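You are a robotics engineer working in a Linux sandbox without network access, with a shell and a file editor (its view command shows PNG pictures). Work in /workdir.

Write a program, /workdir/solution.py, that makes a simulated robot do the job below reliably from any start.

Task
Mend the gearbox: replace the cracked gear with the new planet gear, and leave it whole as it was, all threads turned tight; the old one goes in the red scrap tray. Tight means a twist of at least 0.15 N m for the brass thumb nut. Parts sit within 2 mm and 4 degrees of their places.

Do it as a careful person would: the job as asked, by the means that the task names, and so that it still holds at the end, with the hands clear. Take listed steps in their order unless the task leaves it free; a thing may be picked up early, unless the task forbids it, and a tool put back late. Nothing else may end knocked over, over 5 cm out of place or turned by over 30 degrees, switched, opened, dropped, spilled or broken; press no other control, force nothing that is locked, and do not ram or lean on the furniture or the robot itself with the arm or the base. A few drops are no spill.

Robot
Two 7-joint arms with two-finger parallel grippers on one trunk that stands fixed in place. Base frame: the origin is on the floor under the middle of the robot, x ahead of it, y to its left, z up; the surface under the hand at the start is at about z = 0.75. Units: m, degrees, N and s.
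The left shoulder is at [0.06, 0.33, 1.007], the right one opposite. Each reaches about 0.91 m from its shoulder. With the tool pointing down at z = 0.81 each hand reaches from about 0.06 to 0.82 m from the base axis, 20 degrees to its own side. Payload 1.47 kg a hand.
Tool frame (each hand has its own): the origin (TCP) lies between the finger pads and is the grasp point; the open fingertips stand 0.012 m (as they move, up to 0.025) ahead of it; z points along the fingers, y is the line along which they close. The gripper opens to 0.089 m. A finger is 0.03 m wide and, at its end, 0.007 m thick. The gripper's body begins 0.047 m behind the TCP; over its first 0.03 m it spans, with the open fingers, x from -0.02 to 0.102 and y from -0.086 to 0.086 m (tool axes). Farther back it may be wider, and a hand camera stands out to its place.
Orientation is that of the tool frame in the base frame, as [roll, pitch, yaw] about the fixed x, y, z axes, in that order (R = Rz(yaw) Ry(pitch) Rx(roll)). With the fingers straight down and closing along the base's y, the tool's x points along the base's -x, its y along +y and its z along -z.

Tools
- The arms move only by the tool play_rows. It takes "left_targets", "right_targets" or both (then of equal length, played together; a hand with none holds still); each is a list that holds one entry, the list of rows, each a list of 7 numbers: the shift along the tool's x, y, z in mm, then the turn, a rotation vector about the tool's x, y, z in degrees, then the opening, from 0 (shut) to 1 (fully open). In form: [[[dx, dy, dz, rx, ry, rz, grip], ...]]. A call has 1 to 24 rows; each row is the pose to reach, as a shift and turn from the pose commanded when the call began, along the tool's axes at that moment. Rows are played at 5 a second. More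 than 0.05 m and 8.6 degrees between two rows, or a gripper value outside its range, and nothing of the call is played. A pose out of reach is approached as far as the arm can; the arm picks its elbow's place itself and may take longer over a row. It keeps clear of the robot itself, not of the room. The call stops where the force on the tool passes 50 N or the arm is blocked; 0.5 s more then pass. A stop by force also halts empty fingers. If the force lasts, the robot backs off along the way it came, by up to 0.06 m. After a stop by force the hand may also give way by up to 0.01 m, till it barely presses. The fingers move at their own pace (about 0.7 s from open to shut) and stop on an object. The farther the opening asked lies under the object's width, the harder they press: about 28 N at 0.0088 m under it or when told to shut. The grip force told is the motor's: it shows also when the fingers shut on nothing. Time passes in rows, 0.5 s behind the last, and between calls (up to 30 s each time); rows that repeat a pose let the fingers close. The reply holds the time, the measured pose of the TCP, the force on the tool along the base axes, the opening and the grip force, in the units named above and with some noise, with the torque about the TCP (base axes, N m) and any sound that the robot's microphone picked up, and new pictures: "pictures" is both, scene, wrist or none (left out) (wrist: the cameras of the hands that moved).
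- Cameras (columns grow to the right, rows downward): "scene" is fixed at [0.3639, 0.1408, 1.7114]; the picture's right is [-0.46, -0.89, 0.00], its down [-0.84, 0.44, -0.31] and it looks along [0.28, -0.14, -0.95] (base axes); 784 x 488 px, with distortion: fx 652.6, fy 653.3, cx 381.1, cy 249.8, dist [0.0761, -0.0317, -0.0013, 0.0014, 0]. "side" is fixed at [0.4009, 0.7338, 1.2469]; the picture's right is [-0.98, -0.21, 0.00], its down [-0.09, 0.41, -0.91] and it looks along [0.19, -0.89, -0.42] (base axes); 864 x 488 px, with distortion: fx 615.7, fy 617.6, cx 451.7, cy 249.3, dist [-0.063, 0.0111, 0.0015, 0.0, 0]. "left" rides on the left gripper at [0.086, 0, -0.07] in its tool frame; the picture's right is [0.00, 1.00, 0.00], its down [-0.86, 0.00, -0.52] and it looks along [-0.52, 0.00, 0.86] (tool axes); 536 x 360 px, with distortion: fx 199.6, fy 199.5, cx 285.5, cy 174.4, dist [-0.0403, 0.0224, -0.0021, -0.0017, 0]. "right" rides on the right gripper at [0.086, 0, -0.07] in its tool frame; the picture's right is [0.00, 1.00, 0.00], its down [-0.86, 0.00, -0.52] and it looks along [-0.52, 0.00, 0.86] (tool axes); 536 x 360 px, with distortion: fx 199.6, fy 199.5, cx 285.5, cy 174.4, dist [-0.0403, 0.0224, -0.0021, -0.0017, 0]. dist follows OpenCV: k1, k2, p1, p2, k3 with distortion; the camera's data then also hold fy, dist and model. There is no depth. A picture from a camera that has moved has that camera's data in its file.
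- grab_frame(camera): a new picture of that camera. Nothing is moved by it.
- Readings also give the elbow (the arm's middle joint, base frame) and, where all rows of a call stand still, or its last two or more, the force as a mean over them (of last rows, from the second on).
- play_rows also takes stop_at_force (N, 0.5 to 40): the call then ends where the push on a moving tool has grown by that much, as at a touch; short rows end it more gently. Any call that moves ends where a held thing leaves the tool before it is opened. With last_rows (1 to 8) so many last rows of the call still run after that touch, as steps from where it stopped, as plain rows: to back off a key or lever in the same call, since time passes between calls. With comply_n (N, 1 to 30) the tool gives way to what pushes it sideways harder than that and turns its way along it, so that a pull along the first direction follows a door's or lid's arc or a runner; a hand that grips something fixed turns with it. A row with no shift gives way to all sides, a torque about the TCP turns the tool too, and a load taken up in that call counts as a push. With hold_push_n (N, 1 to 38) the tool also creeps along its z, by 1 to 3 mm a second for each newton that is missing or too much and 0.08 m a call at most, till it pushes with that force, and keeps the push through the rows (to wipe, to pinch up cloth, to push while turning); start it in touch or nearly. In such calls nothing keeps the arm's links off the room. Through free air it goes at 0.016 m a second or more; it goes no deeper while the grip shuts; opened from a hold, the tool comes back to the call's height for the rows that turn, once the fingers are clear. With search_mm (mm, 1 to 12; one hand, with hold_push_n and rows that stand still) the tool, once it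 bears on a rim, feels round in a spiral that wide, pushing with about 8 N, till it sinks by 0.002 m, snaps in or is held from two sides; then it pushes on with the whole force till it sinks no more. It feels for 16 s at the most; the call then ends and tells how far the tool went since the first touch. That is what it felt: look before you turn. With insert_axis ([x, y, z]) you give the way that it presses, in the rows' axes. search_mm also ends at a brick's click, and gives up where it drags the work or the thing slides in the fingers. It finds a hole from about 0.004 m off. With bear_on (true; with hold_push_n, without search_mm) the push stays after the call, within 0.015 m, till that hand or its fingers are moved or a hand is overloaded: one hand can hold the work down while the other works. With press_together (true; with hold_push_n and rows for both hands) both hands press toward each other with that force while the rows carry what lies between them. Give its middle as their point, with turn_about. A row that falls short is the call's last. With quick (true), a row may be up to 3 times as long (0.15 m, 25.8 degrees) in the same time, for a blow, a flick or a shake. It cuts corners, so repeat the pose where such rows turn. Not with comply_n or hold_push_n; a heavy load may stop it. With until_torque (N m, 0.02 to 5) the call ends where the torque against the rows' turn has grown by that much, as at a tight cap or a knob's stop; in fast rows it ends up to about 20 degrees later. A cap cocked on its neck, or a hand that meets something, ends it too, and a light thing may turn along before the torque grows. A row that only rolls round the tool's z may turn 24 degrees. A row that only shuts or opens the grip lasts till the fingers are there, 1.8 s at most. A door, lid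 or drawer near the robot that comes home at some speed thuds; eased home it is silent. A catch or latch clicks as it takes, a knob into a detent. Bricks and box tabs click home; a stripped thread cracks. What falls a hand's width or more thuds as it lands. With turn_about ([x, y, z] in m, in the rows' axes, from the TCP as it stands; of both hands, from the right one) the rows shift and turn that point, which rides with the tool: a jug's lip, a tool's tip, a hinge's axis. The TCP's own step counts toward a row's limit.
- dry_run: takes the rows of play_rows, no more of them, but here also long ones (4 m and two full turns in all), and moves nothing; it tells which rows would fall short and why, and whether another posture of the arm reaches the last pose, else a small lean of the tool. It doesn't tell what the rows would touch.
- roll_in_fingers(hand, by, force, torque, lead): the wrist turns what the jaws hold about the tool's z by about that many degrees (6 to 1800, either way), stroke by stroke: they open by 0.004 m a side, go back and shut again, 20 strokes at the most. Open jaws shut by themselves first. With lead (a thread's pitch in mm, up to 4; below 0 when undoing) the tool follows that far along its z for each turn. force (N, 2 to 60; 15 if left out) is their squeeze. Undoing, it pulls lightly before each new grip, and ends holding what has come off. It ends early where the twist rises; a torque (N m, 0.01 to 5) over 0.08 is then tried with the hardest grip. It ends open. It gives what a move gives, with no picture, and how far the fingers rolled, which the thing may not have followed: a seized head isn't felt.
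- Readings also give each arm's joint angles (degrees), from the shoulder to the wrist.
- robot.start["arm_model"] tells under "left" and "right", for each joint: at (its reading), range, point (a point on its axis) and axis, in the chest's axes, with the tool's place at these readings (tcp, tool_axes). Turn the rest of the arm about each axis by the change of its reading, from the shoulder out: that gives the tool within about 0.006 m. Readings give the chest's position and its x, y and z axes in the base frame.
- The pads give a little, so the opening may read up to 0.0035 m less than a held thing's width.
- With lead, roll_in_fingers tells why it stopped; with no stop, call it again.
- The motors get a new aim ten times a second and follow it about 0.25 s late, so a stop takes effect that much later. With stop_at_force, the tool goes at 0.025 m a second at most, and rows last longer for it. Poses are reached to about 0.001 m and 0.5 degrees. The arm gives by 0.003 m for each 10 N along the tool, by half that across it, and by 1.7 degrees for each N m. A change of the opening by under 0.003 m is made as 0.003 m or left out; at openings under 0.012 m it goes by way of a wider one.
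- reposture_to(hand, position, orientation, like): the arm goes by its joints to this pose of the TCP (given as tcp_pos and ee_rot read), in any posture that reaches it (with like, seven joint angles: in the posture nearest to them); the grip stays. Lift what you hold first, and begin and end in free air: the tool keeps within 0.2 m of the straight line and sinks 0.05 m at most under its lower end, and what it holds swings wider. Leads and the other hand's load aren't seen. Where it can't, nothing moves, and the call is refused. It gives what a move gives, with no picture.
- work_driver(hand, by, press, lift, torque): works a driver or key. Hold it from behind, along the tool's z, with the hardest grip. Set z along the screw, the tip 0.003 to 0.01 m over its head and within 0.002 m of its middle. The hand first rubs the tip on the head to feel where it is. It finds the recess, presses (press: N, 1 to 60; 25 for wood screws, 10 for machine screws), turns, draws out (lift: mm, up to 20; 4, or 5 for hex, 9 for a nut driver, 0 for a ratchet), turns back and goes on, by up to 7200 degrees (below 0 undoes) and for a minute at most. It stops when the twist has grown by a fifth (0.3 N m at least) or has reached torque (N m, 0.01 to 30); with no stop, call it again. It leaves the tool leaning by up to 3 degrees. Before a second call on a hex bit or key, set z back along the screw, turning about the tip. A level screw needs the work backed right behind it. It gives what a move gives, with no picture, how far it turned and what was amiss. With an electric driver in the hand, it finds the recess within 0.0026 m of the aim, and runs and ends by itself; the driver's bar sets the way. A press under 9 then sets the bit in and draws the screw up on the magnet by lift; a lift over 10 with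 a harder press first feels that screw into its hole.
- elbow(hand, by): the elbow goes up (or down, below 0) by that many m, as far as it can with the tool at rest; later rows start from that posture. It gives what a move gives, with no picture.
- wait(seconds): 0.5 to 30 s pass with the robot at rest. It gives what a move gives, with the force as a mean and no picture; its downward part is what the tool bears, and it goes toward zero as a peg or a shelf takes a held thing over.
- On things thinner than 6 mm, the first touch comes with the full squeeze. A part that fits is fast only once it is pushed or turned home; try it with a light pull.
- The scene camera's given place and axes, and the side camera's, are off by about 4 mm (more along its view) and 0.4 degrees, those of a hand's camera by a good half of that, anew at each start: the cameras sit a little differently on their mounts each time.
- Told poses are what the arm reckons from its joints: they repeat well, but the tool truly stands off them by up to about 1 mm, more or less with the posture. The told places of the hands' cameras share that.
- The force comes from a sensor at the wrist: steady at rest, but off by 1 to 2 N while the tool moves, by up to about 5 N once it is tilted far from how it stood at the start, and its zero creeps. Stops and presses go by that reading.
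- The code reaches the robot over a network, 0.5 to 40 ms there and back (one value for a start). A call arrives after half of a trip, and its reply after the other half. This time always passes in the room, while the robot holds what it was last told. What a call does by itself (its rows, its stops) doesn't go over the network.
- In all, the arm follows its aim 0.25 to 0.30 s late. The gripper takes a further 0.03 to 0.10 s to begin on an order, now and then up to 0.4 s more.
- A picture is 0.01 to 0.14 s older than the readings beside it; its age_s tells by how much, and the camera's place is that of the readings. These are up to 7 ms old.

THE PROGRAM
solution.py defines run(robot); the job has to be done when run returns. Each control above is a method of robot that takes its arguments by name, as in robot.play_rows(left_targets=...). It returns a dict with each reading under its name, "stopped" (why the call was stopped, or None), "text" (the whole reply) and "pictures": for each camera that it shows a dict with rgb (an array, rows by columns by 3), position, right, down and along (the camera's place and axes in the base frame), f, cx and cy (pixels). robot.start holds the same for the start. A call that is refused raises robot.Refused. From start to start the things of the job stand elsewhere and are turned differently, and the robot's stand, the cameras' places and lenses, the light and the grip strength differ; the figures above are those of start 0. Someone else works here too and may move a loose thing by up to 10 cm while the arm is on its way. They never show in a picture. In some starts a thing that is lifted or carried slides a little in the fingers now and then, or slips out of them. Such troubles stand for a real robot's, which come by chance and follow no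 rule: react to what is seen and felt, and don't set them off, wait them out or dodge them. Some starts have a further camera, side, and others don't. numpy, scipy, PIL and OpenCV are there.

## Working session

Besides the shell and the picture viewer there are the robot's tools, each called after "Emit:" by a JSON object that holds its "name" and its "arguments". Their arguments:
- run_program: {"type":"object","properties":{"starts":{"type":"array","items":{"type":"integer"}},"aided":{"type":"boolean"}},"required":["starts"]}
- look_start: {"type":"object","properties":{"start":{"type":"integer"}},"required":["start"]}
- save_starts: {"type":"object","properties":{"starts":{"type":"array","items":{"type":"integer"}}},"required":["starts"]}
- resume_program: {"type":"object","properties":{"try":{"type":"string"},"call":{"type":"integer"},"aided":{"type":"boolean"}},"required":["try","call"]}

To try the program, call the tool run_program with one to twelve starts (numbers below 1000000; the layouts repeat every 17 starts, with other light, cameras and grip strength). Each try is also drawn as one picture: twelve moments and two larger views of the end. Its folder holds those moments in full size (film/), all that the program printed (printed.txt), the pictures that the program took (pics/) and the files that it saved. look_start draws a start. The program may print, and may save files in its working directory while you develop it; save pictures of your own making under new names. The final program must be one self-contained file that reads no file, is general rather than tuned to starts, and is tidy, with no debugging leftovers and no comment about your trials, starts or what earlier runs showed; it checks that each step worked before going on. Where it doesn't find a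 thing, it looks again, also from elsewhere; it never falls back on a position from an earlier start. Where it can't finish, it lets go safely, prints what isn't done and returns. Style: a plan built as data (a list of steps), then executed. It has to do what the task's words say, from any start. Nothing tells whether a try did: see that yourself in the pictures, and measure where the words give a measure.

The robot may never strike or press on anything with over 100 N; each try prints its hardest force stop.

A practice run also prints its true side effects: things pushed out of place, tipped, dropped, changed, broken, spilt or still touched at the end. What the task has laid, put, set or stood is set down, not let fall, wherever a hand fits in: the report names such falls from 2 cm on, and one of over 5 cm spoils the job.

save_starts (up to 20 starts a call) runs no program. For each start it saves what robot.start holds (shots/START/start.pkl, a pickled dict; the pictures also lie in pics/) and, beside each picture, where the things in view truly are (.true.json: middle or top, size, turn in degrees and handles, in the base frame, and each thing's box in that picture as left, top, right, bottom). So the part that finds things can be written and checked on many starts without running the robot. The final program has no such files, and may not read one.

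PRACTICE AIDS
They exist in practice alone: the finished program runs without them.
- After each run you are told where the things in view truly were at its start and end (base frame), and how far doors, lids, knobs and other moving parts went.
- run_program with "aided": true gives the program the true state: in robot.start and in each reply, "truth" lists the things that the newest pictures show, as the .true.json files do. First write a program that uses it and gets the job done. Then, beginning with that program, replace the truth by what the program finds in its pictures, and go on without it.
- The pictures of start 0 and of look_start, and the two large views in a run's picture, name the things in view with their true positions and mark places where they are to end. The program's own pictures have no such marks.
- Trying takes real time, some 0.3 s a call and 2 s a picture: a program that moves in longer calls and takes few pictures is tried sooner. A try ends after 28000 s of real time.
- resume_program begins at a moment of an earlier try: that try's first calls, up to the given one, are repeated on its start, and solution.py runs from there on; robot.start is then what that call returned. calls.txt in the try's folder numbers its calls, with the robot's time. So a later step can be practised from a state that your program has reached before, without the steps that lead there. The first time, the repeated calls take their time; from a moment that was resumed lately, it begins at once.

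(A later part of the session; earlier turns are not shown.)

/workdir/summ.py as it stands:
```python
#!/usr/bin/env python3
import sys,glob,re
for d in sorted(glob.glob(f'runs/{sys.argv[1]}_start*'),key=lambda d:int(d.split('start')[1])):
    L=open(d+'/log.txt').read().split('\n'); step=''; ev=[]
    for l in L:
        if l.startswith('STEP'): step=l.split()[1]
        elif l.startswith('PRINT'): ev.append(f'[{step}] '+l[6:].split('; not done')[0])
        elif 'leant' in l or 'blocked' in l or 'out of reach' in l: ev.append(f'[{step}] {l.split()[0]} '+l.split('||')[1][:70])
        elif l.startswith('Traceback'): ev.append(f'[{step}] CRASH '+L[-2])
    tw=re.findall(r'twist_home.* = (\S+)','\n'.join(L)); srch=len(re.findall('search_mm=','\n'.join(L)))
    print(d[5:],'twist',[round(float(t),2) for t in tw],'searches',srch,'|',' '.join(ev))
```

Emit:
{"name": "run_program", "arguments": {"starts": [0,1,3,5,8,11,16,14], "aided": true}}

```text
start 0: the program ran to its end; ended at 1004 s after 552 calls; force stops 0; side effects: none; picture: runs/019_start0/film.png
truly, at the start (base frame, m): sun gear middle [0.586, 0.03, 0.811], turned -90.0 degrees; planet gear middle [0.616, 0.03, 0.811], turned 10.0 degrees; planet gear middle [0.583, 0.2, 0.762], turned 28.0 degrees; planet gear middle [0.571, 0.004, 0.811], turned -110.0 degrees; ring gear middle [0.586, 0.03, 0.811], turned -90.0 degrees; gearbox cover middle [0.586, 0.03, 0.826], turned -90.0 degrees; brass thumb nut middle [0.616, 0.03, 0.837], turned -90.0 degrees; brass thumb nut middle [0.571, 0.056, 0.837], turned -90.0 degrees; brass thumb nut middle [0.571, 0.004, 0.837], turned -90.0 degrees; cracked gear middle [0.571, 0.056, 0.811], turned 130.0 degrees; scrap top [0.693, -0.154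, 0.756], turned 91.0 degrees; nozzle case middle [0.471, 0.365, 0.773], turned -90.0 degrees; glue stick middle [0.561, 0.365, 0.793], turned -90.0 degrees; grease pot middle [0.471, 0.445, 0.771], turned -90.0 degrees; cleaner bottle middle [0.561, 0.445, 0.8], turned -90.0 degrees; red scrap tray middle [0.693, -0.154, 0.763], turned 91.0 degrees
truly, at the end (base frame, m): sun gear middle [0.586, 0.03, 0.811], turned -90.0 degrees; planet gear middle [0.616, 0.03, 0.811], turned 10.0 degrees; planet gear middle [0.571, 0.056, 0.811], turned -70.0 degrees; planet gear middle [0.571, 0.004, 0.811], turned -110.0 degrees; ring gear middle [0.586, 0.03, 0.811], turned -90.0 degrees; gearbox cover middle [0.586, 0.03, 0.826], turned -90.0 degrees; brass thumb nut middle [0.616, 0.03, 0.837], turned -13.0 degrees; brass thumb nut middle [0.571, 0.056, 0.837], turned -27.0 degrees; brass thumb nut middle [0.571, 0.004, 0.837], turned -30.0 degrees; cracked gear middle [0.691, -0.153, 0.766], turned 149.0 degrees; scrap top [0.693, -0.154, 0.756], turned 91.0 degrees; nozzle case middle [0.471, 0.365, 0.773], turned -90.0 degrees; glue stick middle [0.561, 0.365, 0.793], turned -90.0 degrees; grease pot middle [0.471, 0.445, 0.771], turned -90.0 degrees; cleaner bottle middle [0.561, 0.445, 0.8], turned -90.0 degrees
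trying again: the cracked gear slipped out of the fingers
trying again: the new gear slipped out of the fingers
the gearbox is mended
t=1004 calls=552 right elbow min -0.3939

start 1: the program ran to its end; ended at 1519 s after 820 calls; force stops 0; side effects: none; picture: runs/019_start1/film.png
truly, at the start (base frame, m): sun gear middle [0.586, 0.08, 0.811], turned -90.0 degrees; planet gear middle [0.616, 0.08, 0.811], turned 10.0 degrees; planet gear middle [0.497, 0.144, 0.762], turned 4.0 degrees; planet gear middle [0.571, 0.054, 0.811], turned -110.0 degrees; ring gear middle [0.586, 0.08, 0.811], turned -90.0 degrees; gearbox cover middle [0.586, 0.08, 0.826], turned -90.0 degrees; brass thumb nut middle [0.616, 0.08, 0.837], turned -90.0 degrees; brass thumb nut middle [0.571, 0.106, 0.837], turned -90.0 degrees; brass thumb nut middle [0.571, 0.054, 0.837], turned -90.0 degrees; cracked gear middle [0.571, 0.106, 0.811], turned 130.0 degrees; scrap top [0.699, -0.052, 0.756], turned 94.0 degrees; nozzle case middle [0.471, 0.415, 0.773], turned -90.0 degrees; glue stick middle [0.561, 0.415, 0.793], turned -90.0 degrees; grease pot middle [0.471, 0.495, 0.771], turned -90.0 degrees; cleaner bottle middle [0.561, 0.495, 0.8], turned -90.0 degrees; red scrap tray middle [0.699, -0.052, 0.763], turned 94.0 degrees
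truly, at the end (base frame, m): sun gear middle [0.586, 0.08, 0.811], turned -72.0 degrees; planet gear middle [0.616, 0.08, 0.811], turned 0.0 degrees; planet gear middle [0.571, 0.106, 0.811], turned 179.0 degrees; planet gear middle [0.571, 0.054, 0.811], turned -121.0 degrees; ring gear middle [0.586, 0.081, 0.811], turned -94.0 degrees; gearbox cover middle [0.586, 0.08, 0.826], turned -90.0 degrees; brass thumb nut middle [0.616, 0.08, 0.837], turned -30.0 degrees; brass thumb nut middle [0.571, 0.106, 0.837], turned -42.0 degrees; brass thumb nut middle [0.571, 0.054, 0.837], turned -28.0 degrees; cracked gear middle [0.693, -0.051, 0.766], turned -9.0 degrees; scrap top [0.699, -0.052, 0.756], turned 94.0 degrees; nozzle case middle [0.471, 0.415, 0.773], turned -90.0 degrees; glue stick middle [0.561, 0.415, 0.793], turned -90.0 degrees; grease pot middle [0.471, 0.495, 0.771], turned -90.0 degrees; cleaner bottle middle [0.561, 0.495, 0.8], turned -90.0 degrees
trying again: the first nut slipped out of the fingers
trying again: the cracked gear slipped out of the fingers
trying again: the new gear slipped out of the fingers
trying again: the cover slipped out of the fingers
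trying again: the first nut slipped out of the fingers
the gearbox is mended
t=1518 calls=820 right elbow min -0.3687

start 3: the program ran to its end; ended at 1553 s after 831 calls; force stops 0; side effects: none; picture: runs/019_start3/film.png
truly, at the start (base frame, m): sun gear middle [0.586, 0.08, 0.811], turned -90.0 degrees; planet gear middle [0.616, 0.08, 0.811], turned 10.0 degrees; planet gear middle [0.619, 0.171, 0.762], turned -43.0 degrees; planet gear middle [0.571, 0.054, 0.811], turned -110.0 degrees; ring gear middle [0.586, 0.08, 0.811], turned -90.0 degrees; gearbox cover middle [0.586, 0.08, 0.826], turned -90.0 degrees; brass thumb nut middle [0.616, 0.08, 0.837], turned -90.0 degrees; brass thumb nut middle [0.571, 0.106, 0.837], turned -90.0 degrees; brass thumb nut middle [0.571, 0.054, 0.837], turned -90.0 degrees; cracked gear middle [0.571, 0.106, 0.811], turned 130.0 degrees; scrap top [0.56, -0.076, 0.756], turned 144.0 degrees; red scrap tray middle [0.56, -0.076, 0.763], turned 144.0 degrees; nozzle case middle [0.471, 0.415, 0.773], turned -90.0 degrees; glue stick middle [0.561, 0.415, 0.793], turned -90.0 degrees; grease pot middle [0.471, 0.495, 0.771], turned -90.0 degrees; cleaner bottle middle [0.561, 0.495, 0.8], turned -90.0 degrees
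truly, at the end (base frame, m): sun gear middle [0.586, 0.08, 0.811], turned -91.0 degrees; planet gear middle [0.616, 0.08, 0.811], turned 11.0 degrees; planet gear middle [0.571, 0.106, 0.811], turned -171.0 degrees; planet gear middle [0.571, 0.054, 0.811], turned -108.0 degrees; ring gear middle [0.587, 0.08, 0.811], turned -90.0 degrees; gearbox cover middle [0.586, 0.08, 0.826], turned -90.0 degrees; brass thumb nut middle [0.616, 0.08, 0.837], turned 16.0 degrees; brass thumb nut middle [0.571, 0.106, 0.837], turned -41.0 degrees; brass thumb nut middle [0.571, 0.054, 0.837], turned -27.0 degrees; cracked gear middle [0.559, -0.077, 0.766], turned 141.0 degrees; scrap top [0.56, -0.076, 0.756], turned 144.0 degrees; nozzle case middle [0.471, 0.415, 0.773], turned -90.0 degrees; glue stick middle [0.561, 0.415, 0.793], turned -90.0 degrees; grease pot middle [0.471, 0.495, 0.771], turned -90.0 degrees; cleaner bottle middle [0.561, 0.495, 0.8], turned -90.0 degrees
trying again: the first nut slipped out of the fingers
trying again: the cracked gear slipped out of the fingers
trying again: the tray is not where it was
trying again: the new gear slipped out of the fingers
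trying again: the first nut slipped out of the fingers
opening the gearbox again: no hand can get at the first nut
the gearbox is mended
t=1553 calls=831 right elbow min -0.3662

start 5: the program ran to its end; ended at 1019 s after 574 calls; force stops 0; side effects: none; picture: runs/019_start5/film.png
truly, at the start (base frame, m): sun gear middle [0.586, 0.08, 0.811], turned -90.0 degrees; planet gear middle [0.616, 0.08, 0.811], turned 10.0 degrees; planet gear middle [0.674, 0.017, 0.762], turned -97.0 degrees; planet gear middle [0.571, 0.054, 0.811], turned -110.0 degrees; ring gear middle [0.586, 0.08, 0.811], turned -90.0 degrees; gearbox cover middle [0.586, 0.08, 0.826], turned -90.0 degrees; brass thumb nut middle [0.616, 0.08, 0.837], turned -90.0 degrees; brass thumb nut middle [0.571, 0.106, 0.837], turned -90.0 degrees; brass thumb nut middle [0.571, 0.054, 0.837], turned -90.0 degrees; cracked gear middle [0.571, 0.106, 0.811], turned 130.0 degrees; scrap top [0.633, -0.088, 0.756], turned -41.0 degrees; red scrap tray middle [0.633, -0.088, 0.763], turned -41.0 degrees; nozzle case middle [0.471, 0.415, 0.773], turned -90.0 degrees; glue stick middle [0.561, 0.415, 0.793], turned -90.0 degrees; grease pot middle [0.471, 0.495, 0.771], turned -90.0 degrees; cleaner bottle middle [0.561, 0.495, 0.8], turned -90.0 degrees
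truly, at the end (base frame, m): sun gear middle [0.586, 0.08, 0.811], turned -91.0 degrees; planet gear middle [0.616, 0.08, 0.811], turned 10.0 degrees; planet gear middle [0.571, 0.106, 0.811], turned -149.0 degrees; planet gear middle [0.571, 0.054, 0.811], turned -110.0 degrees; ring gear middle [0.586, 0.08, 0.811], turned -90.0 degrees; gearbox cover middle [0.586, 0.08, 0.826], turned -90.0 degrees; brass thumb nut middle [0.616, 0.08, 0.837], turned -4.0 degrees; brass thumb nut middle [0.571, 0.106, 0.837], turned -36.0 degrees; brass thumb nut middle [0.571, 0.054, 0.837], turned -27.0 degrees; cracked gear middle [0.633, -0.09, 0.766], turned 82.0 degrees; scrap top [0.633, -0.088, 0.756], turned -40.0 degrees; nozzle case middle [0.471, 0.415, 0.773], turned -90.0 degrees; glue stick middle [0.561, 0.415, 0.793], turned -90.0 degrees; grease pot middle [0.471, 0.495, 0.771], turned -90.0 degrees
trying again: the cracked gear slipped out of the fingers
trying again: the new gear slipped out of the fingers
trying again: the new gear slipped out of the fingers
trying again: the cover slipped out of the fingers
the gearbox is mended
t=1019 calls=574 right elbow min -0.371

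start 8: the program ran to its end; ended at 1105 s after 595 calls; force stops 0; side effects: none; picture: runs/019_start8/film.png
truly, at the start (base frame, m): sun gear middle [0.586, 0.08, 0.811], turned -90.0 degrees; planet gear middle [0.616, 0.08, 0.811], turned 10.0 degrees; planet gear middle [0.596, -0.028, 0.762], turned -158.0 degrees; planet gear middle [0.571, 0.054, 0.811], turned -110.0 degrees; ring gear middle [0.586, 0.08, 0.811], turned -90.0 degrees; gearbox cover middle [0.586, 0.08, 0.826], turned -90.0 degrees; brass thumb nut middle [0.616, 0.08, 0.837], turned -90.0 degrees; brass thumb nut middle [0.571, 0.106, 0.837], turned -90.0 degrees; brass thumb nut middle [0.571, 0.054, 0.837], turned -90.0 degrees; cracked gear middle [0.571, 0.106, 0.811], turned 130.0 degrees; scrap top [0.716, -0.09, 0.756], turned -90.0 degrees; nozzle case middle [0.471, 0.415, 0.773], turned -90.0 degrees
truly, at the end (base frame, m): sun gear middle [0.586, 0.08, 0.811], turned -91.0 degrees; planet gear middle [0.616, 0.08, 0.811], turned 10.0 degrees; planet gear middle [0.571, 0.106, 0.811], turned -90.0 degrees; planet gear middle [0.571, 0.054, 0.811], turned -110.0 degrees; ring gear middle [0.586, 0.08, 0.811], turned -90.0 degrees; gearbox cover middle [0.586, 0.08, 0.826], turned -90.0 degrees; brass thumb nut middle [0.616, 0.08, 0.837], turned -72.0 degrees; brass thumb nut middle [0.571, 0.106, 0.837], turned -34.0 degrees; brass thumb nut middle [0.571, 0.054, 0.837], turned -24.0 degrees; cracked gear middle [0.713, -0.088, 0.766], turned 100.0 degrees; scrap top [0.716, -0.09, 0.756], turned -90.0 degrees; nozzle case middle [0.471, 0.415, 0.773], turned -90.0 degrees; glue stick middle [0.561, 0.415, 0.793], turned -90.0 degrees
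trying again: the cracked gear slipped out of the fingers
trying again: the new gear slipped out of the fingers
trying again: the cover slipped out of the fingers
the gearbox is mended
t=1105 calls=595 right elbow min -0.3561

start 11: the program ran to its end; ended at 924 s after 494 calls; force stops 0; side effects: none; picture: runs/019_start11/film.png
truly, at the start (base frame, m): sun gear middle [0.586, 0.08, 0.811], turned -90.0 degrees; planet gear middle [0.616, 0.08, 0.811], turned 10.0 degrees; planet gear middle [0.652, 0.148, 0.762], turned -86.0 degrees; planet gear middle [0.571, 0.054, 0.811], turned -110.0 degrees; ring gear middle [0.586, 0.08, 0.811], turned -90.0 degrees; gearbox cover middle [0.586, 0.08, 0.826], turned -90.0 degrees; brass thumb nut middle [0.616, 0.08, 0.837], turned -90.0 degrees; brass thumb nut middle [0.571, 0.106, 0.837], turned -90.0 degrees; brass thumb nut middle [0.571, 0.054, 0.837], turned -90.0 degrees; cracked gear middle [0.571, 0.106, 0.811], turned 130.0 degrees; scrap top [0.716, -0.09, 0.756], turned -90.0 degrees; nozzle case middle [0.471, 0.415, 0.773], turned -90.0 degrees; glue stick middle [0.561, 0.415, 0.793], turned -90.0 degrees; grease pot middle [0.471, 0.495, 0.771], turned -90.0 degrees; cleaner bottle middle [0.561, 0.495, 0.8], turned -90.0 degrees
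truly, at the end (base frame, m): sun gear middle [0.586, 0.08, 0.811], turned -91.0 degrees; planet gear middle [0.616, 0.08, 0.811], turned 12.0 degrees; planet gear middle [0.571, 0.106, 0.811], turned -171.0 degrees; planet gear middle [0.571, 0.054, 0.811], turned -110.0 degrees; ring gear middle [0.586, 0.081, 0.811], turned -90.0 degrees; gearbox cover middle [0.586, 0.08, 0.826], turned -90.0 degrees; brass thumb nut middle [0.597, 0.107, 0.814], turned -129.0 degrees; brass thumb nut middle [0.486, 0.15, 0.759], turned -76.0 degrees; brass thumb nut middle [0.485, 0.019, 0.759], turned 124.0 degrees; cracked gear middle [0.712, -0.093, 0.766], turned 90.0 degrees; scrap top [0.716, -0.09, 0.756], turned -90.0 degrees; glue stick middle [0.561, 0.415, 0.793], turned -90.0 degrees; cleaner bottle middle [0.561, 0.495, 0.8], turned -90.0 degrees
trying again: the third nut slipped out of the fingers
trying again: the cracked gear slipped out of the fingers
trying again: the first nut slipped out of the fingers
opening the gearbox again: no hand can get at the first nut
trying again: the cover slipped out of the fingers
stopped: the first nut is nowhere to be seen; not done: take off the cover, put the cover back, screw on nut 1
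t=924 calls=494 right elbow min -0.3438

start 16: the program ran to its end; ended at 2748 s after 1414 calls; force stops 0; side effects: none; picture: runs/019_start16/film.png
truly, at the start (base frame, m): sun gear middle [0.586, 0.08, 0.811], turned -90.0 degrees; planet gear middle [0.616, 0.08, 0.811], turned 10.0 degrees; planet gear middle [0.534, -0.052, 0.762], turned -134.0 degrees; planet gear middle [0.571, 0.054, 0.811], turned -110.0 degrees; ring gear middle [0.586, 0.08, 0.811], turned -90.0 degrees; gearbox cover middle [0.586, 0.08, 0.826], turned -90.0 degrees; brass thumb nut middle [0.616, 0.08, 0.837], turned -90.0 degrees; brass thumb nut middle [0.571, 0.106, 0.837], turned -90.0 degrees; brass thumb nut middle [0.571, 0.054, 0.837], turned -90.0 degrees; cracked gear middle [0.571, 0.106, 0.811], turned 130.0 degrees; scrap top [0.636, -0.097, 0.756], turned -8.0 degrees; nozzle case middle [0.471, 0.415, 0.773], turned -90.0 degrees
truly, at the end (base frame, m): sun gear middle [0.586, 0.08, 0.811], turned -92.0 degrees; planet gear middle [0.616, 0.08, 0.811], turned 13.0 degrees; planet gear middle [0.571, 0.106, 0.811], turned -110.0 degrees; planet gear middle [0.571, 0.054, 0.811], turned -112.0 degrees; ring gear middle [0.585, 0.081, 0.811], turned -90.0 degrees; gearbox cover middle [0.586, 0.08, 0.826], turned -90.0 degrees; brass thumb nut middle [0.616, 0.08, 0.837], turned 135.0 degrees; brass thumb nut middle [0.571, 0.106, 0.837], turned -139.0 degrees; brass thumb nut middle [0.571, 0.054, 0.837], turned 134.0 degrees; cracked gear middle [0.634, -0.097, 0.766], turned 31.0 degrees; scrap top [0.636, -0.097, 0.756], turned -8.0 degrees; glue stick middle [0.561, 0.415, 0.793], turned -90.0 degrees
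trying again: the first nut slipped out of the fingers
trying again: the second nut slipped out of the fingers
trying again: the third nut slipped out of the fingers
trying again: the third nut slipped out of the fingers
trying again: the cracked gear slipped out of the fingers
trying again: the first nut slipped out of the fingers
opening the gearbox again: no hand can get at the first nut
trying again: the second nut slipped out of the fingers
trying again: the third nut slipped out of the fingers
the gearbox is mended
t=2748 calls=1414 right elbow min -0.377

start 14: the program ran to its end; ended at 1242 s after 662 calls; force stops 0; side effects: none; picture: runs/019_start14/film.png
truly, at the start (base frame, m): sun gear middle [0.686, 0.08, 0.811], turned -90.0 degrees; planet gear middle [0.716, 0.08, 0.811], turned 10.0 degrees; planet gear middle [0.641, 0.215, 0.762], turned 39.0 degrees; planet gear middle [0.671, 0.054, 0.811], turned -110.0 degrees; ring gear middle [0.686, 0.08, 0.811], turned -90.0 degrees; gearbox cover middle [0.686, 0.08, 0.826], turned -90.0 degrees; brass thumb nut middle [0.716, 0.08, 0.837], turned -90.0 degrees; brass thumb nut middle [0.671, 0.106, 0.837], turned -90.0 degrees; brass thumb nut middle [0.671, 0.054, 0.837], turned -90.0 degrees; cracked gear middle [0.671, 0.106, 0.811], turned 130.0 degrees; scrap top [0.683, -0.119, 0.756], turned 150.0 degrees; nozzle case middle [0.571, 0.415, 0.773], turned -90.0 degrees; glue stick middle [0.661, 0.415, 0.793], turned -90.0 degrees; grease pot middle [0.571, 0.495, 0.771], turned -90.0 degrees; cleaner bottle middle [0.661, 0.495, 0.8], turned -90.0 degrees
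truly, at the end (base frame, m): sun gear middle [0.686, 0.08, 0.811], turned -89.0 degrees; planet gear middle [0.716, 0.08, 0.811], turned 10.0 degrees; planet gear middle [0.671, 0.106, 0.811], turned 27.0 degrees; planet gear middle [0.671, 0.054, 0.811], turned -108.0 degrees; ring gear middle [0.687, 0.08, 0.811], turned -90.0 degrees; gearbox cover middle [0.686, 0.08, 0.826], turned -90.0 degrees; brass thumb nut middle [0.716, 0.08, 0.837], turned -25.0 degrees; brass thumb nut middle [0.671, 0.106, 0.837], turned -39.0 degrees; brass thumb nut middle [0.671, 0.054, 0.837], turned -37.0 degrees; cracked gear middle [0.678, -0.12, 0.766], turned -89.0 degrees; scrap top [0.683, -0.119, 0.756], turned 150.0 degrees; nozzle case middle [0.571, 0.415, 0.773], turned -90.0 degrees
trying again: the cover slipped out of the fingers
trying again: the cracked gear slipped out of the fingers
trying again: the cover slipped out of the fingers
trying again: the first nut slipped out of the fingers
trying again: the second nut slipped out of the fingers
the gearbox is mended
t=1242 calls=662 right elbow min -0.3571
```

```bash
cd /workdir; ./ev.py 019_start11; ./ev.py 019_start16 | cut -c1-170; ./ev.py 019_start3 | tail -22 | cut -c1-170; ./summ.py 019 | cut -d'|' -f1; grep -c "leant\|blocked" runs/019*/log.txt
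```

```text
== runs/019_start11
 260[6] PRINT trying again: the third nut slipped out of the fingers
  fit (1.329,[485.7 16.7 751.2],axis[-0.1 0.15 0.98]) | true brass t [485, 19, 759] 124/0
 326[9] INJECTED drop of the cracked gear at [572.6 103.5 812.9] row 5
  fit (0.5582,[571.2 106.7 806.7],axis[ 0.41 -0.44 0.8 ]) | true cracked [571, 106, 811] 131/0
 502[12] INJECTED drop of the first nut at [626.3 209.3 846.4] row 4
  fit (0.6678,[601.9 106.9 821.5],axis[-0.56 0.09 -0.82]) | true brass t [597, 107, 814] -129/134
 546[12]  best_pinch(,first nut) = None [9.4s]
 548[12] PRINT opening the gearbox again: no hand can get at the first nut
  fit (0.6231,[602.4 106.4 821.4],axis[-0.61 0.11 -0.79]) | true brass t [597, 107, 814] -129/134
 573[13]  best_pinch(,first nut) = None [9.3s]
  fit (0.6609,[601.8 107.6 821.7],axis[-0.5 0.02 -0.87]) | true brass t [597, 107, 814] -129/134
 598[14]  best_pinch(,first nut) = None [9.0s]
  fit (0.6609,[602.2 106.9 820.6],axis[-0.55 0.12 -0.83]) | true brass t [597, 107, 814] -129/134
 624[15]  best_pinch(,first nut) = None [9.4s]
  fit (0.6768,[602.6 106.7 820.5],axis[-0.64 0.12 -0.76]) | true brass t [597, 107, 814] -129/134
 649[16]  best_pinch(,first nut) = None [8.9s]
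 656[16] PRINT trying again: the cover slipped out of the fingers
  fit (-0.03146,[ 185.8 -111.9 761.8],axis[ 1. -0.07 -0.02]) | true brass t [485, 19, 759] 124/0
 766[16]  retrieve(,first nut) !! Halt('the first nut is nowhere to be seen')
 770[16] PRINT stopped: the first nut is nowhere to be seen; not done: take off the cover, put the cover back, screw on nut 1 and tighten it, screw on nut 2 an
== runs/019_start16
 128[4] INJECTED drop of the first nut at [615.3 80.7 856.7] row 2
  fit (1.251,[639.2 147.3 766.2],axis[ 0.04 -0.09 -0.99]) | true brass t [640, 146, 759] 1/180
 172[4]  best_pinch(,first nut) = (142.7,left,[644.2 148.2 754.3],201.6,0,0.03869) [1.8s]
  fit (1.258,[437.3 147.7 765.4],axis[ 0.02 -0.01 -1. ]) | true cracked [571, 106, 811] 130/0
 229[4]  best_pinch(,first nut) = (115.8,left,[439.3 156.2 766.5],257.9,-60,0.03796) [0.2s]
  fit (1.266,[418.4 80.7 765.2],axis[-0. -0.01 -1. ]) | true brass t [419, 80, 757] 7/180
 296[4]  best_pinch(,first nut) = (115.4,left,[421.4 88.8 766.4],249.6,-60,0.03782) [0.2s]
  fit (0.8509,[443.1 54.5 761. ],axis[-0.59 0.8 0.1 ]) | true brass t [438, 60, 762] -147/90
 346[4]  best_pinch(,first nut) = (25.96,left,[437.7 61.8 760.1],306.6,25,0.0378) [0.1s]
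  fit (1.332,[433.8 58.2 750.5],axis[-0.01 0.06 1. ]) | true brass t [434, 59, 757] 127/0
 454[5] INJECTED drop of the second nut at [570.3 106.5 857.4] row 0
  fit (1.276,[478. 157.6 766.3],axis[ 0.07 -0.03 -1. ]) | true brass t [434, 59, 757] 127/0
 490[5]  best_pinch(,second nut) = (118.5,left,[481.5 163.6 766.1],246.6,-55,0.03852) [0.4s]
  fit (0.8904,[418.4 106.3 761.5],axis[-0.36 0.93 0.01]) | true brass t [416, 114, 762] -160/90
 540[5]  best_pinch(,second nut) = (28.35,left,[415.1 114.8 759.7],291.2,25,0.0378) [0.1s]
  fit (1.324,[425.6 121. 750.3],axis[-0.02 0.02 1. ]) | true brass t [426, 121, 757] -11/0
 650[6] PRINT trying again: the third nut slipped out of the fingers
  fit (0.7651,[759.5 -61.7 761.5],axis[-0.48 -0.88 0.01]) | true brass t [756, -68, 763] 153/90
 758[6]  best_pinch(,third nut) = (99.53,left,[757.7 -69.3 765.4],201.4,-50,0.03889) [2.5s]
  fit (0.9825,[440.8 -28.5 761.4],axis[-0.68 -0.73 0.02]) | true brass t [436, -35, 762] 140/90
 810[6]  best_pinch(,third nut) = (27.58,left,[434.5 -35.2 759.8],46.8,25,0.0378) [0.1s]
 830[6] PRINT trying again: the third nut slipped out of the fingers
  fit (1.233,[396.4 -2.9 765.4],axis[-0.02 0.01 -1. ]) | true brass t [436, -35, 762] 140/90
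 869[6]  best_pinch(,third nut) = (115.3,left,[399.6 -10.9 766.5],471.9,-60,0.03791) [0.3s]
  fit (1.308,[379.9 33.6 750.2],axis[-0.02 0.01 1. ]) | true brass t [380, 34, 757] 142/0
 954[9] INJECTED drop of the cracked gear at [572. 103.9 855.8] row 0
  fit (0.7244,[556.3 87.9 822.5],axis[-0.09 -0.53 -0.84]) | true cracked [556, 81, 814] 126/134
 999[9]  best_pinch(,cracked gear) = (209,left,[543. 87.6 823.5],170.6,20,0.04212) [9.1s]
  fit (0.9474,[368.4 95.1 771.4],axis[-0.6 -0.02 -0.8 ]) | true cracked [362, 94, 763] 23/134
 1048[9]  best_pinch(,cracked gear) = (103.3,left,[370. 100.5 766.6],52.1,35,0.05465) [0.8s]
  fit (0.4106,[374.7 110.2 770. ],axis[-1. -0.03 0.09]) | true cracked [367, 109, 770] -89/90
 1098[9]  best_pinch(,cracked gear) = (22.8,left,[372. 110.2 765.8],1.51,20,0.055) [0.2s]
  fit (1.141,[356.2 99.8 751.5],axis[ 0.01 -0.07 1. ]) | true cracked [357, 99, 760] -23/0
 1275[12] INJECTED drop of the first nut at [433.4 59.1 847.3] row 4
  fit (0.573,[541.7 81.4 818.8],axis[ 0.83 -0.08 -0.56]) | true brass t [551, 79, 812] 86/90
 1320[12]  best_pinch(,first nut) = None [5.8s]
 1322[12] PRINT opening the gearbox again: no hand can get at the first nut
  fit (0.5907,[541.1 80.6 817.6],axis[ 0.88 -0.06 -0.47]) | true brass t [551, 79, 812] 86/90
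 1347[13]  best_pinch(,first nut) = None [5.0s]
  fit (0.6088,[542. 81.6 817.8],axis[ 0.85 -0.21 -0.48]) | true brass t [551, 79, 812] 86/90
 1372[14]  best_pinch(,first nut) = None [5.1s]
  fit (0.6246,[541.4 79.6 818.2],axis[ 8.46e-01 8.05e-04 -5.34e-01]) | true brass t [551, 79, 812] 86/90
 1398[15]  best_pinch(,first nut) = None [6.0s]
  fit (0.5988,[541.6 81.3 817.7],axis[ 0.86 -0.14 -0.48]) | true brass t [551, 79, 812] 86/90
 1423[16]  best_pinch(,first nut) = None [4.9s]
  fit (0.7122,[541.4 80.9 817.3],axis[ 0.89 -0.13 -0.44]) | true brass t [551, 79, 812] 86/90
 1462[17]  best_pinch(,first nut) = (116.8,left,[560.1 80. 819.7],182,-35,0.02635) [3.3s]
  fit (1.321,[434.3 68.6 750.6],axis[-0.06 -0.05 1. ]) | true brass t [434, 68, 757] 56/0
 1624[19] INJECTED drop of the second nut at [423.7 122.8 857.7] row 1
  fit (1.382,[436.3 42.2 750.2],axis[-0.01 -0. 1. ]) | true brass t [436, 42, 757] 96/0
 1761[20] INJECTED drop of the third nut at [380.6 34.9 857.3] row 3
  fit (1.348,[418.5 19.1 765.4],axis[ 0. -0.01 -1. ]) | true brass t [419, 18, 757] 71/180
 1805[20]  best_pinch(,third nut) = (115.6,left,[423.7 26. 766.5],234.1,-60,0.0379) [0.2s]
  fit (1.277,[426.7 76.3 765.3],axis[-0.01 0.01 -1. ]) | true brass t [427, 76, 757] -55/180
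 1872[20]  best_pinch(,third nut) = (115.3,left,[430. 68.4 766.4],113,-60,0.0378) [0.2s]
  fit (0.8665,[432.8 86.2 761.1],axis[-0.46 0.88 0.07]) | true brass t [430, 93, 761] -155/90
 1921[20]  best_pinch(,third nut) = (25.39,left,[428.6 94.3 760. ],297.5,25,0.0378) [0.1s]
  fit (1.326,[424.3 89.2 750.2],axis[0.01 0.01 1. ]) | true brass t [425, 89, 757] 82/0
 2057[22] PRINT the gearbox is mended
 434[9] INJECTED drop of the cracked gear at [571.9 102.8 813.7] row 7
  fit (0.5294,[569.6 105.4 801.4],axis[0. 0.07 1. ]) | true cracked [571, 106, 811] 129/0
 486[9] PRINT trying again: the tray is not where it was
  fit (1.117,[424.9 -10.8 751.3],axis[ 0. -0.04 1. ]) | true cracked [426, -11, 760] 107/0
 581[10] INJECTED drop of the new gear at [620. 172.4 763.8] row 4
  fit (0.8794,[664.4 143.6 752.1],axis[-0.02 0.08 1. ]) | true planet  [665, 145, 762] -42/0
 714[12] INJECTED drop of the first nut at [433.9 88.9 847.6] row 5
  fit (0.4975,[562. 82.5 812. ],axis[-0.94 -0.13 0.32]) | true brass t [557, 80, 814] 101/101
 759[12]  best_pinch(,first nut) = None [5.3s]
 761[12] PRINT opening the gearbox again: no hand can get at the first nut
  fit (0.5853,[545.4 81.6 821.6],axis[ 0.68 -0.03 -0.73]) | true brass t [557, 80, 814] 101/101
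 786[13]  best_pinch(,first nut) = None [9.4s]
  fit (0.5759,[545.4 80.6 821.2],axis[ 0.72 0.04 -0.69]) | true brass t [557, 80, 814] 101/101
 811[14]  best_pinch(,first nut) = None [9.1s]
  fit (0.5442,[562. 87.3 816.9],axis[-0.74 -0.61 -0.29]) | true brass t [557, 80, 814] 101/101
 837[15]  best_pinch(,first nut) = None [5.7s]
  fit (0.5658,[544.4 81.4 821. ],axis[ 0.84 -0.06 -0.54]) | true brass t [557, 80, 814] 101/101
 862[16]  best_pinch(,first nut) = None [6.3s]
  fit (0.728,[562.8 80.4 812.4],axis[-0.99 -0.01 0.11]) | true brass t [557, 80, 814] 101/101
 901[17]  best_pinch(,first nut) = (52.78,left,[561.4 80.4 822. ],-179.4,-45,0.02575) [2.0s]
  fit (1.343,[433.8 75.5 751.1],axis[-0.12 -0.02 0.99]) | true brass t [433, 76, 757] -51/0
 1234[22] PRINT the gearbox is mended
019_start0 twist [0.2, 0.22, 0.22] searches 0 
019_start1 twist [0.2, 0.18, 0.18] searches 0 
019_start3 twist [0.2, 0.2, 0.23] searches 2 
019_start5 twist [0.18, 0.2, 0.21] searches 1 
019_start8 twist [0.22, 0.23, 0.21] searches 1 
019_start11 twist [] searches 0 
019_start14 twist [0.24, 0.19, 0.22] searches 1 
019_start16 twist [0.21, 0.22, 0.24] searches 1 
runs/019_start0/log.txt:0
runs/019_start1/log.txt:0
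runs/019_start11/log.txt:0
runs/019_start14/log.txt:0
runs/019_start16/log.txt:0
runs/019_start3/log.txt:0
runs/019_start5/log.txt:0
runs/019_start8/log.txt:0
```

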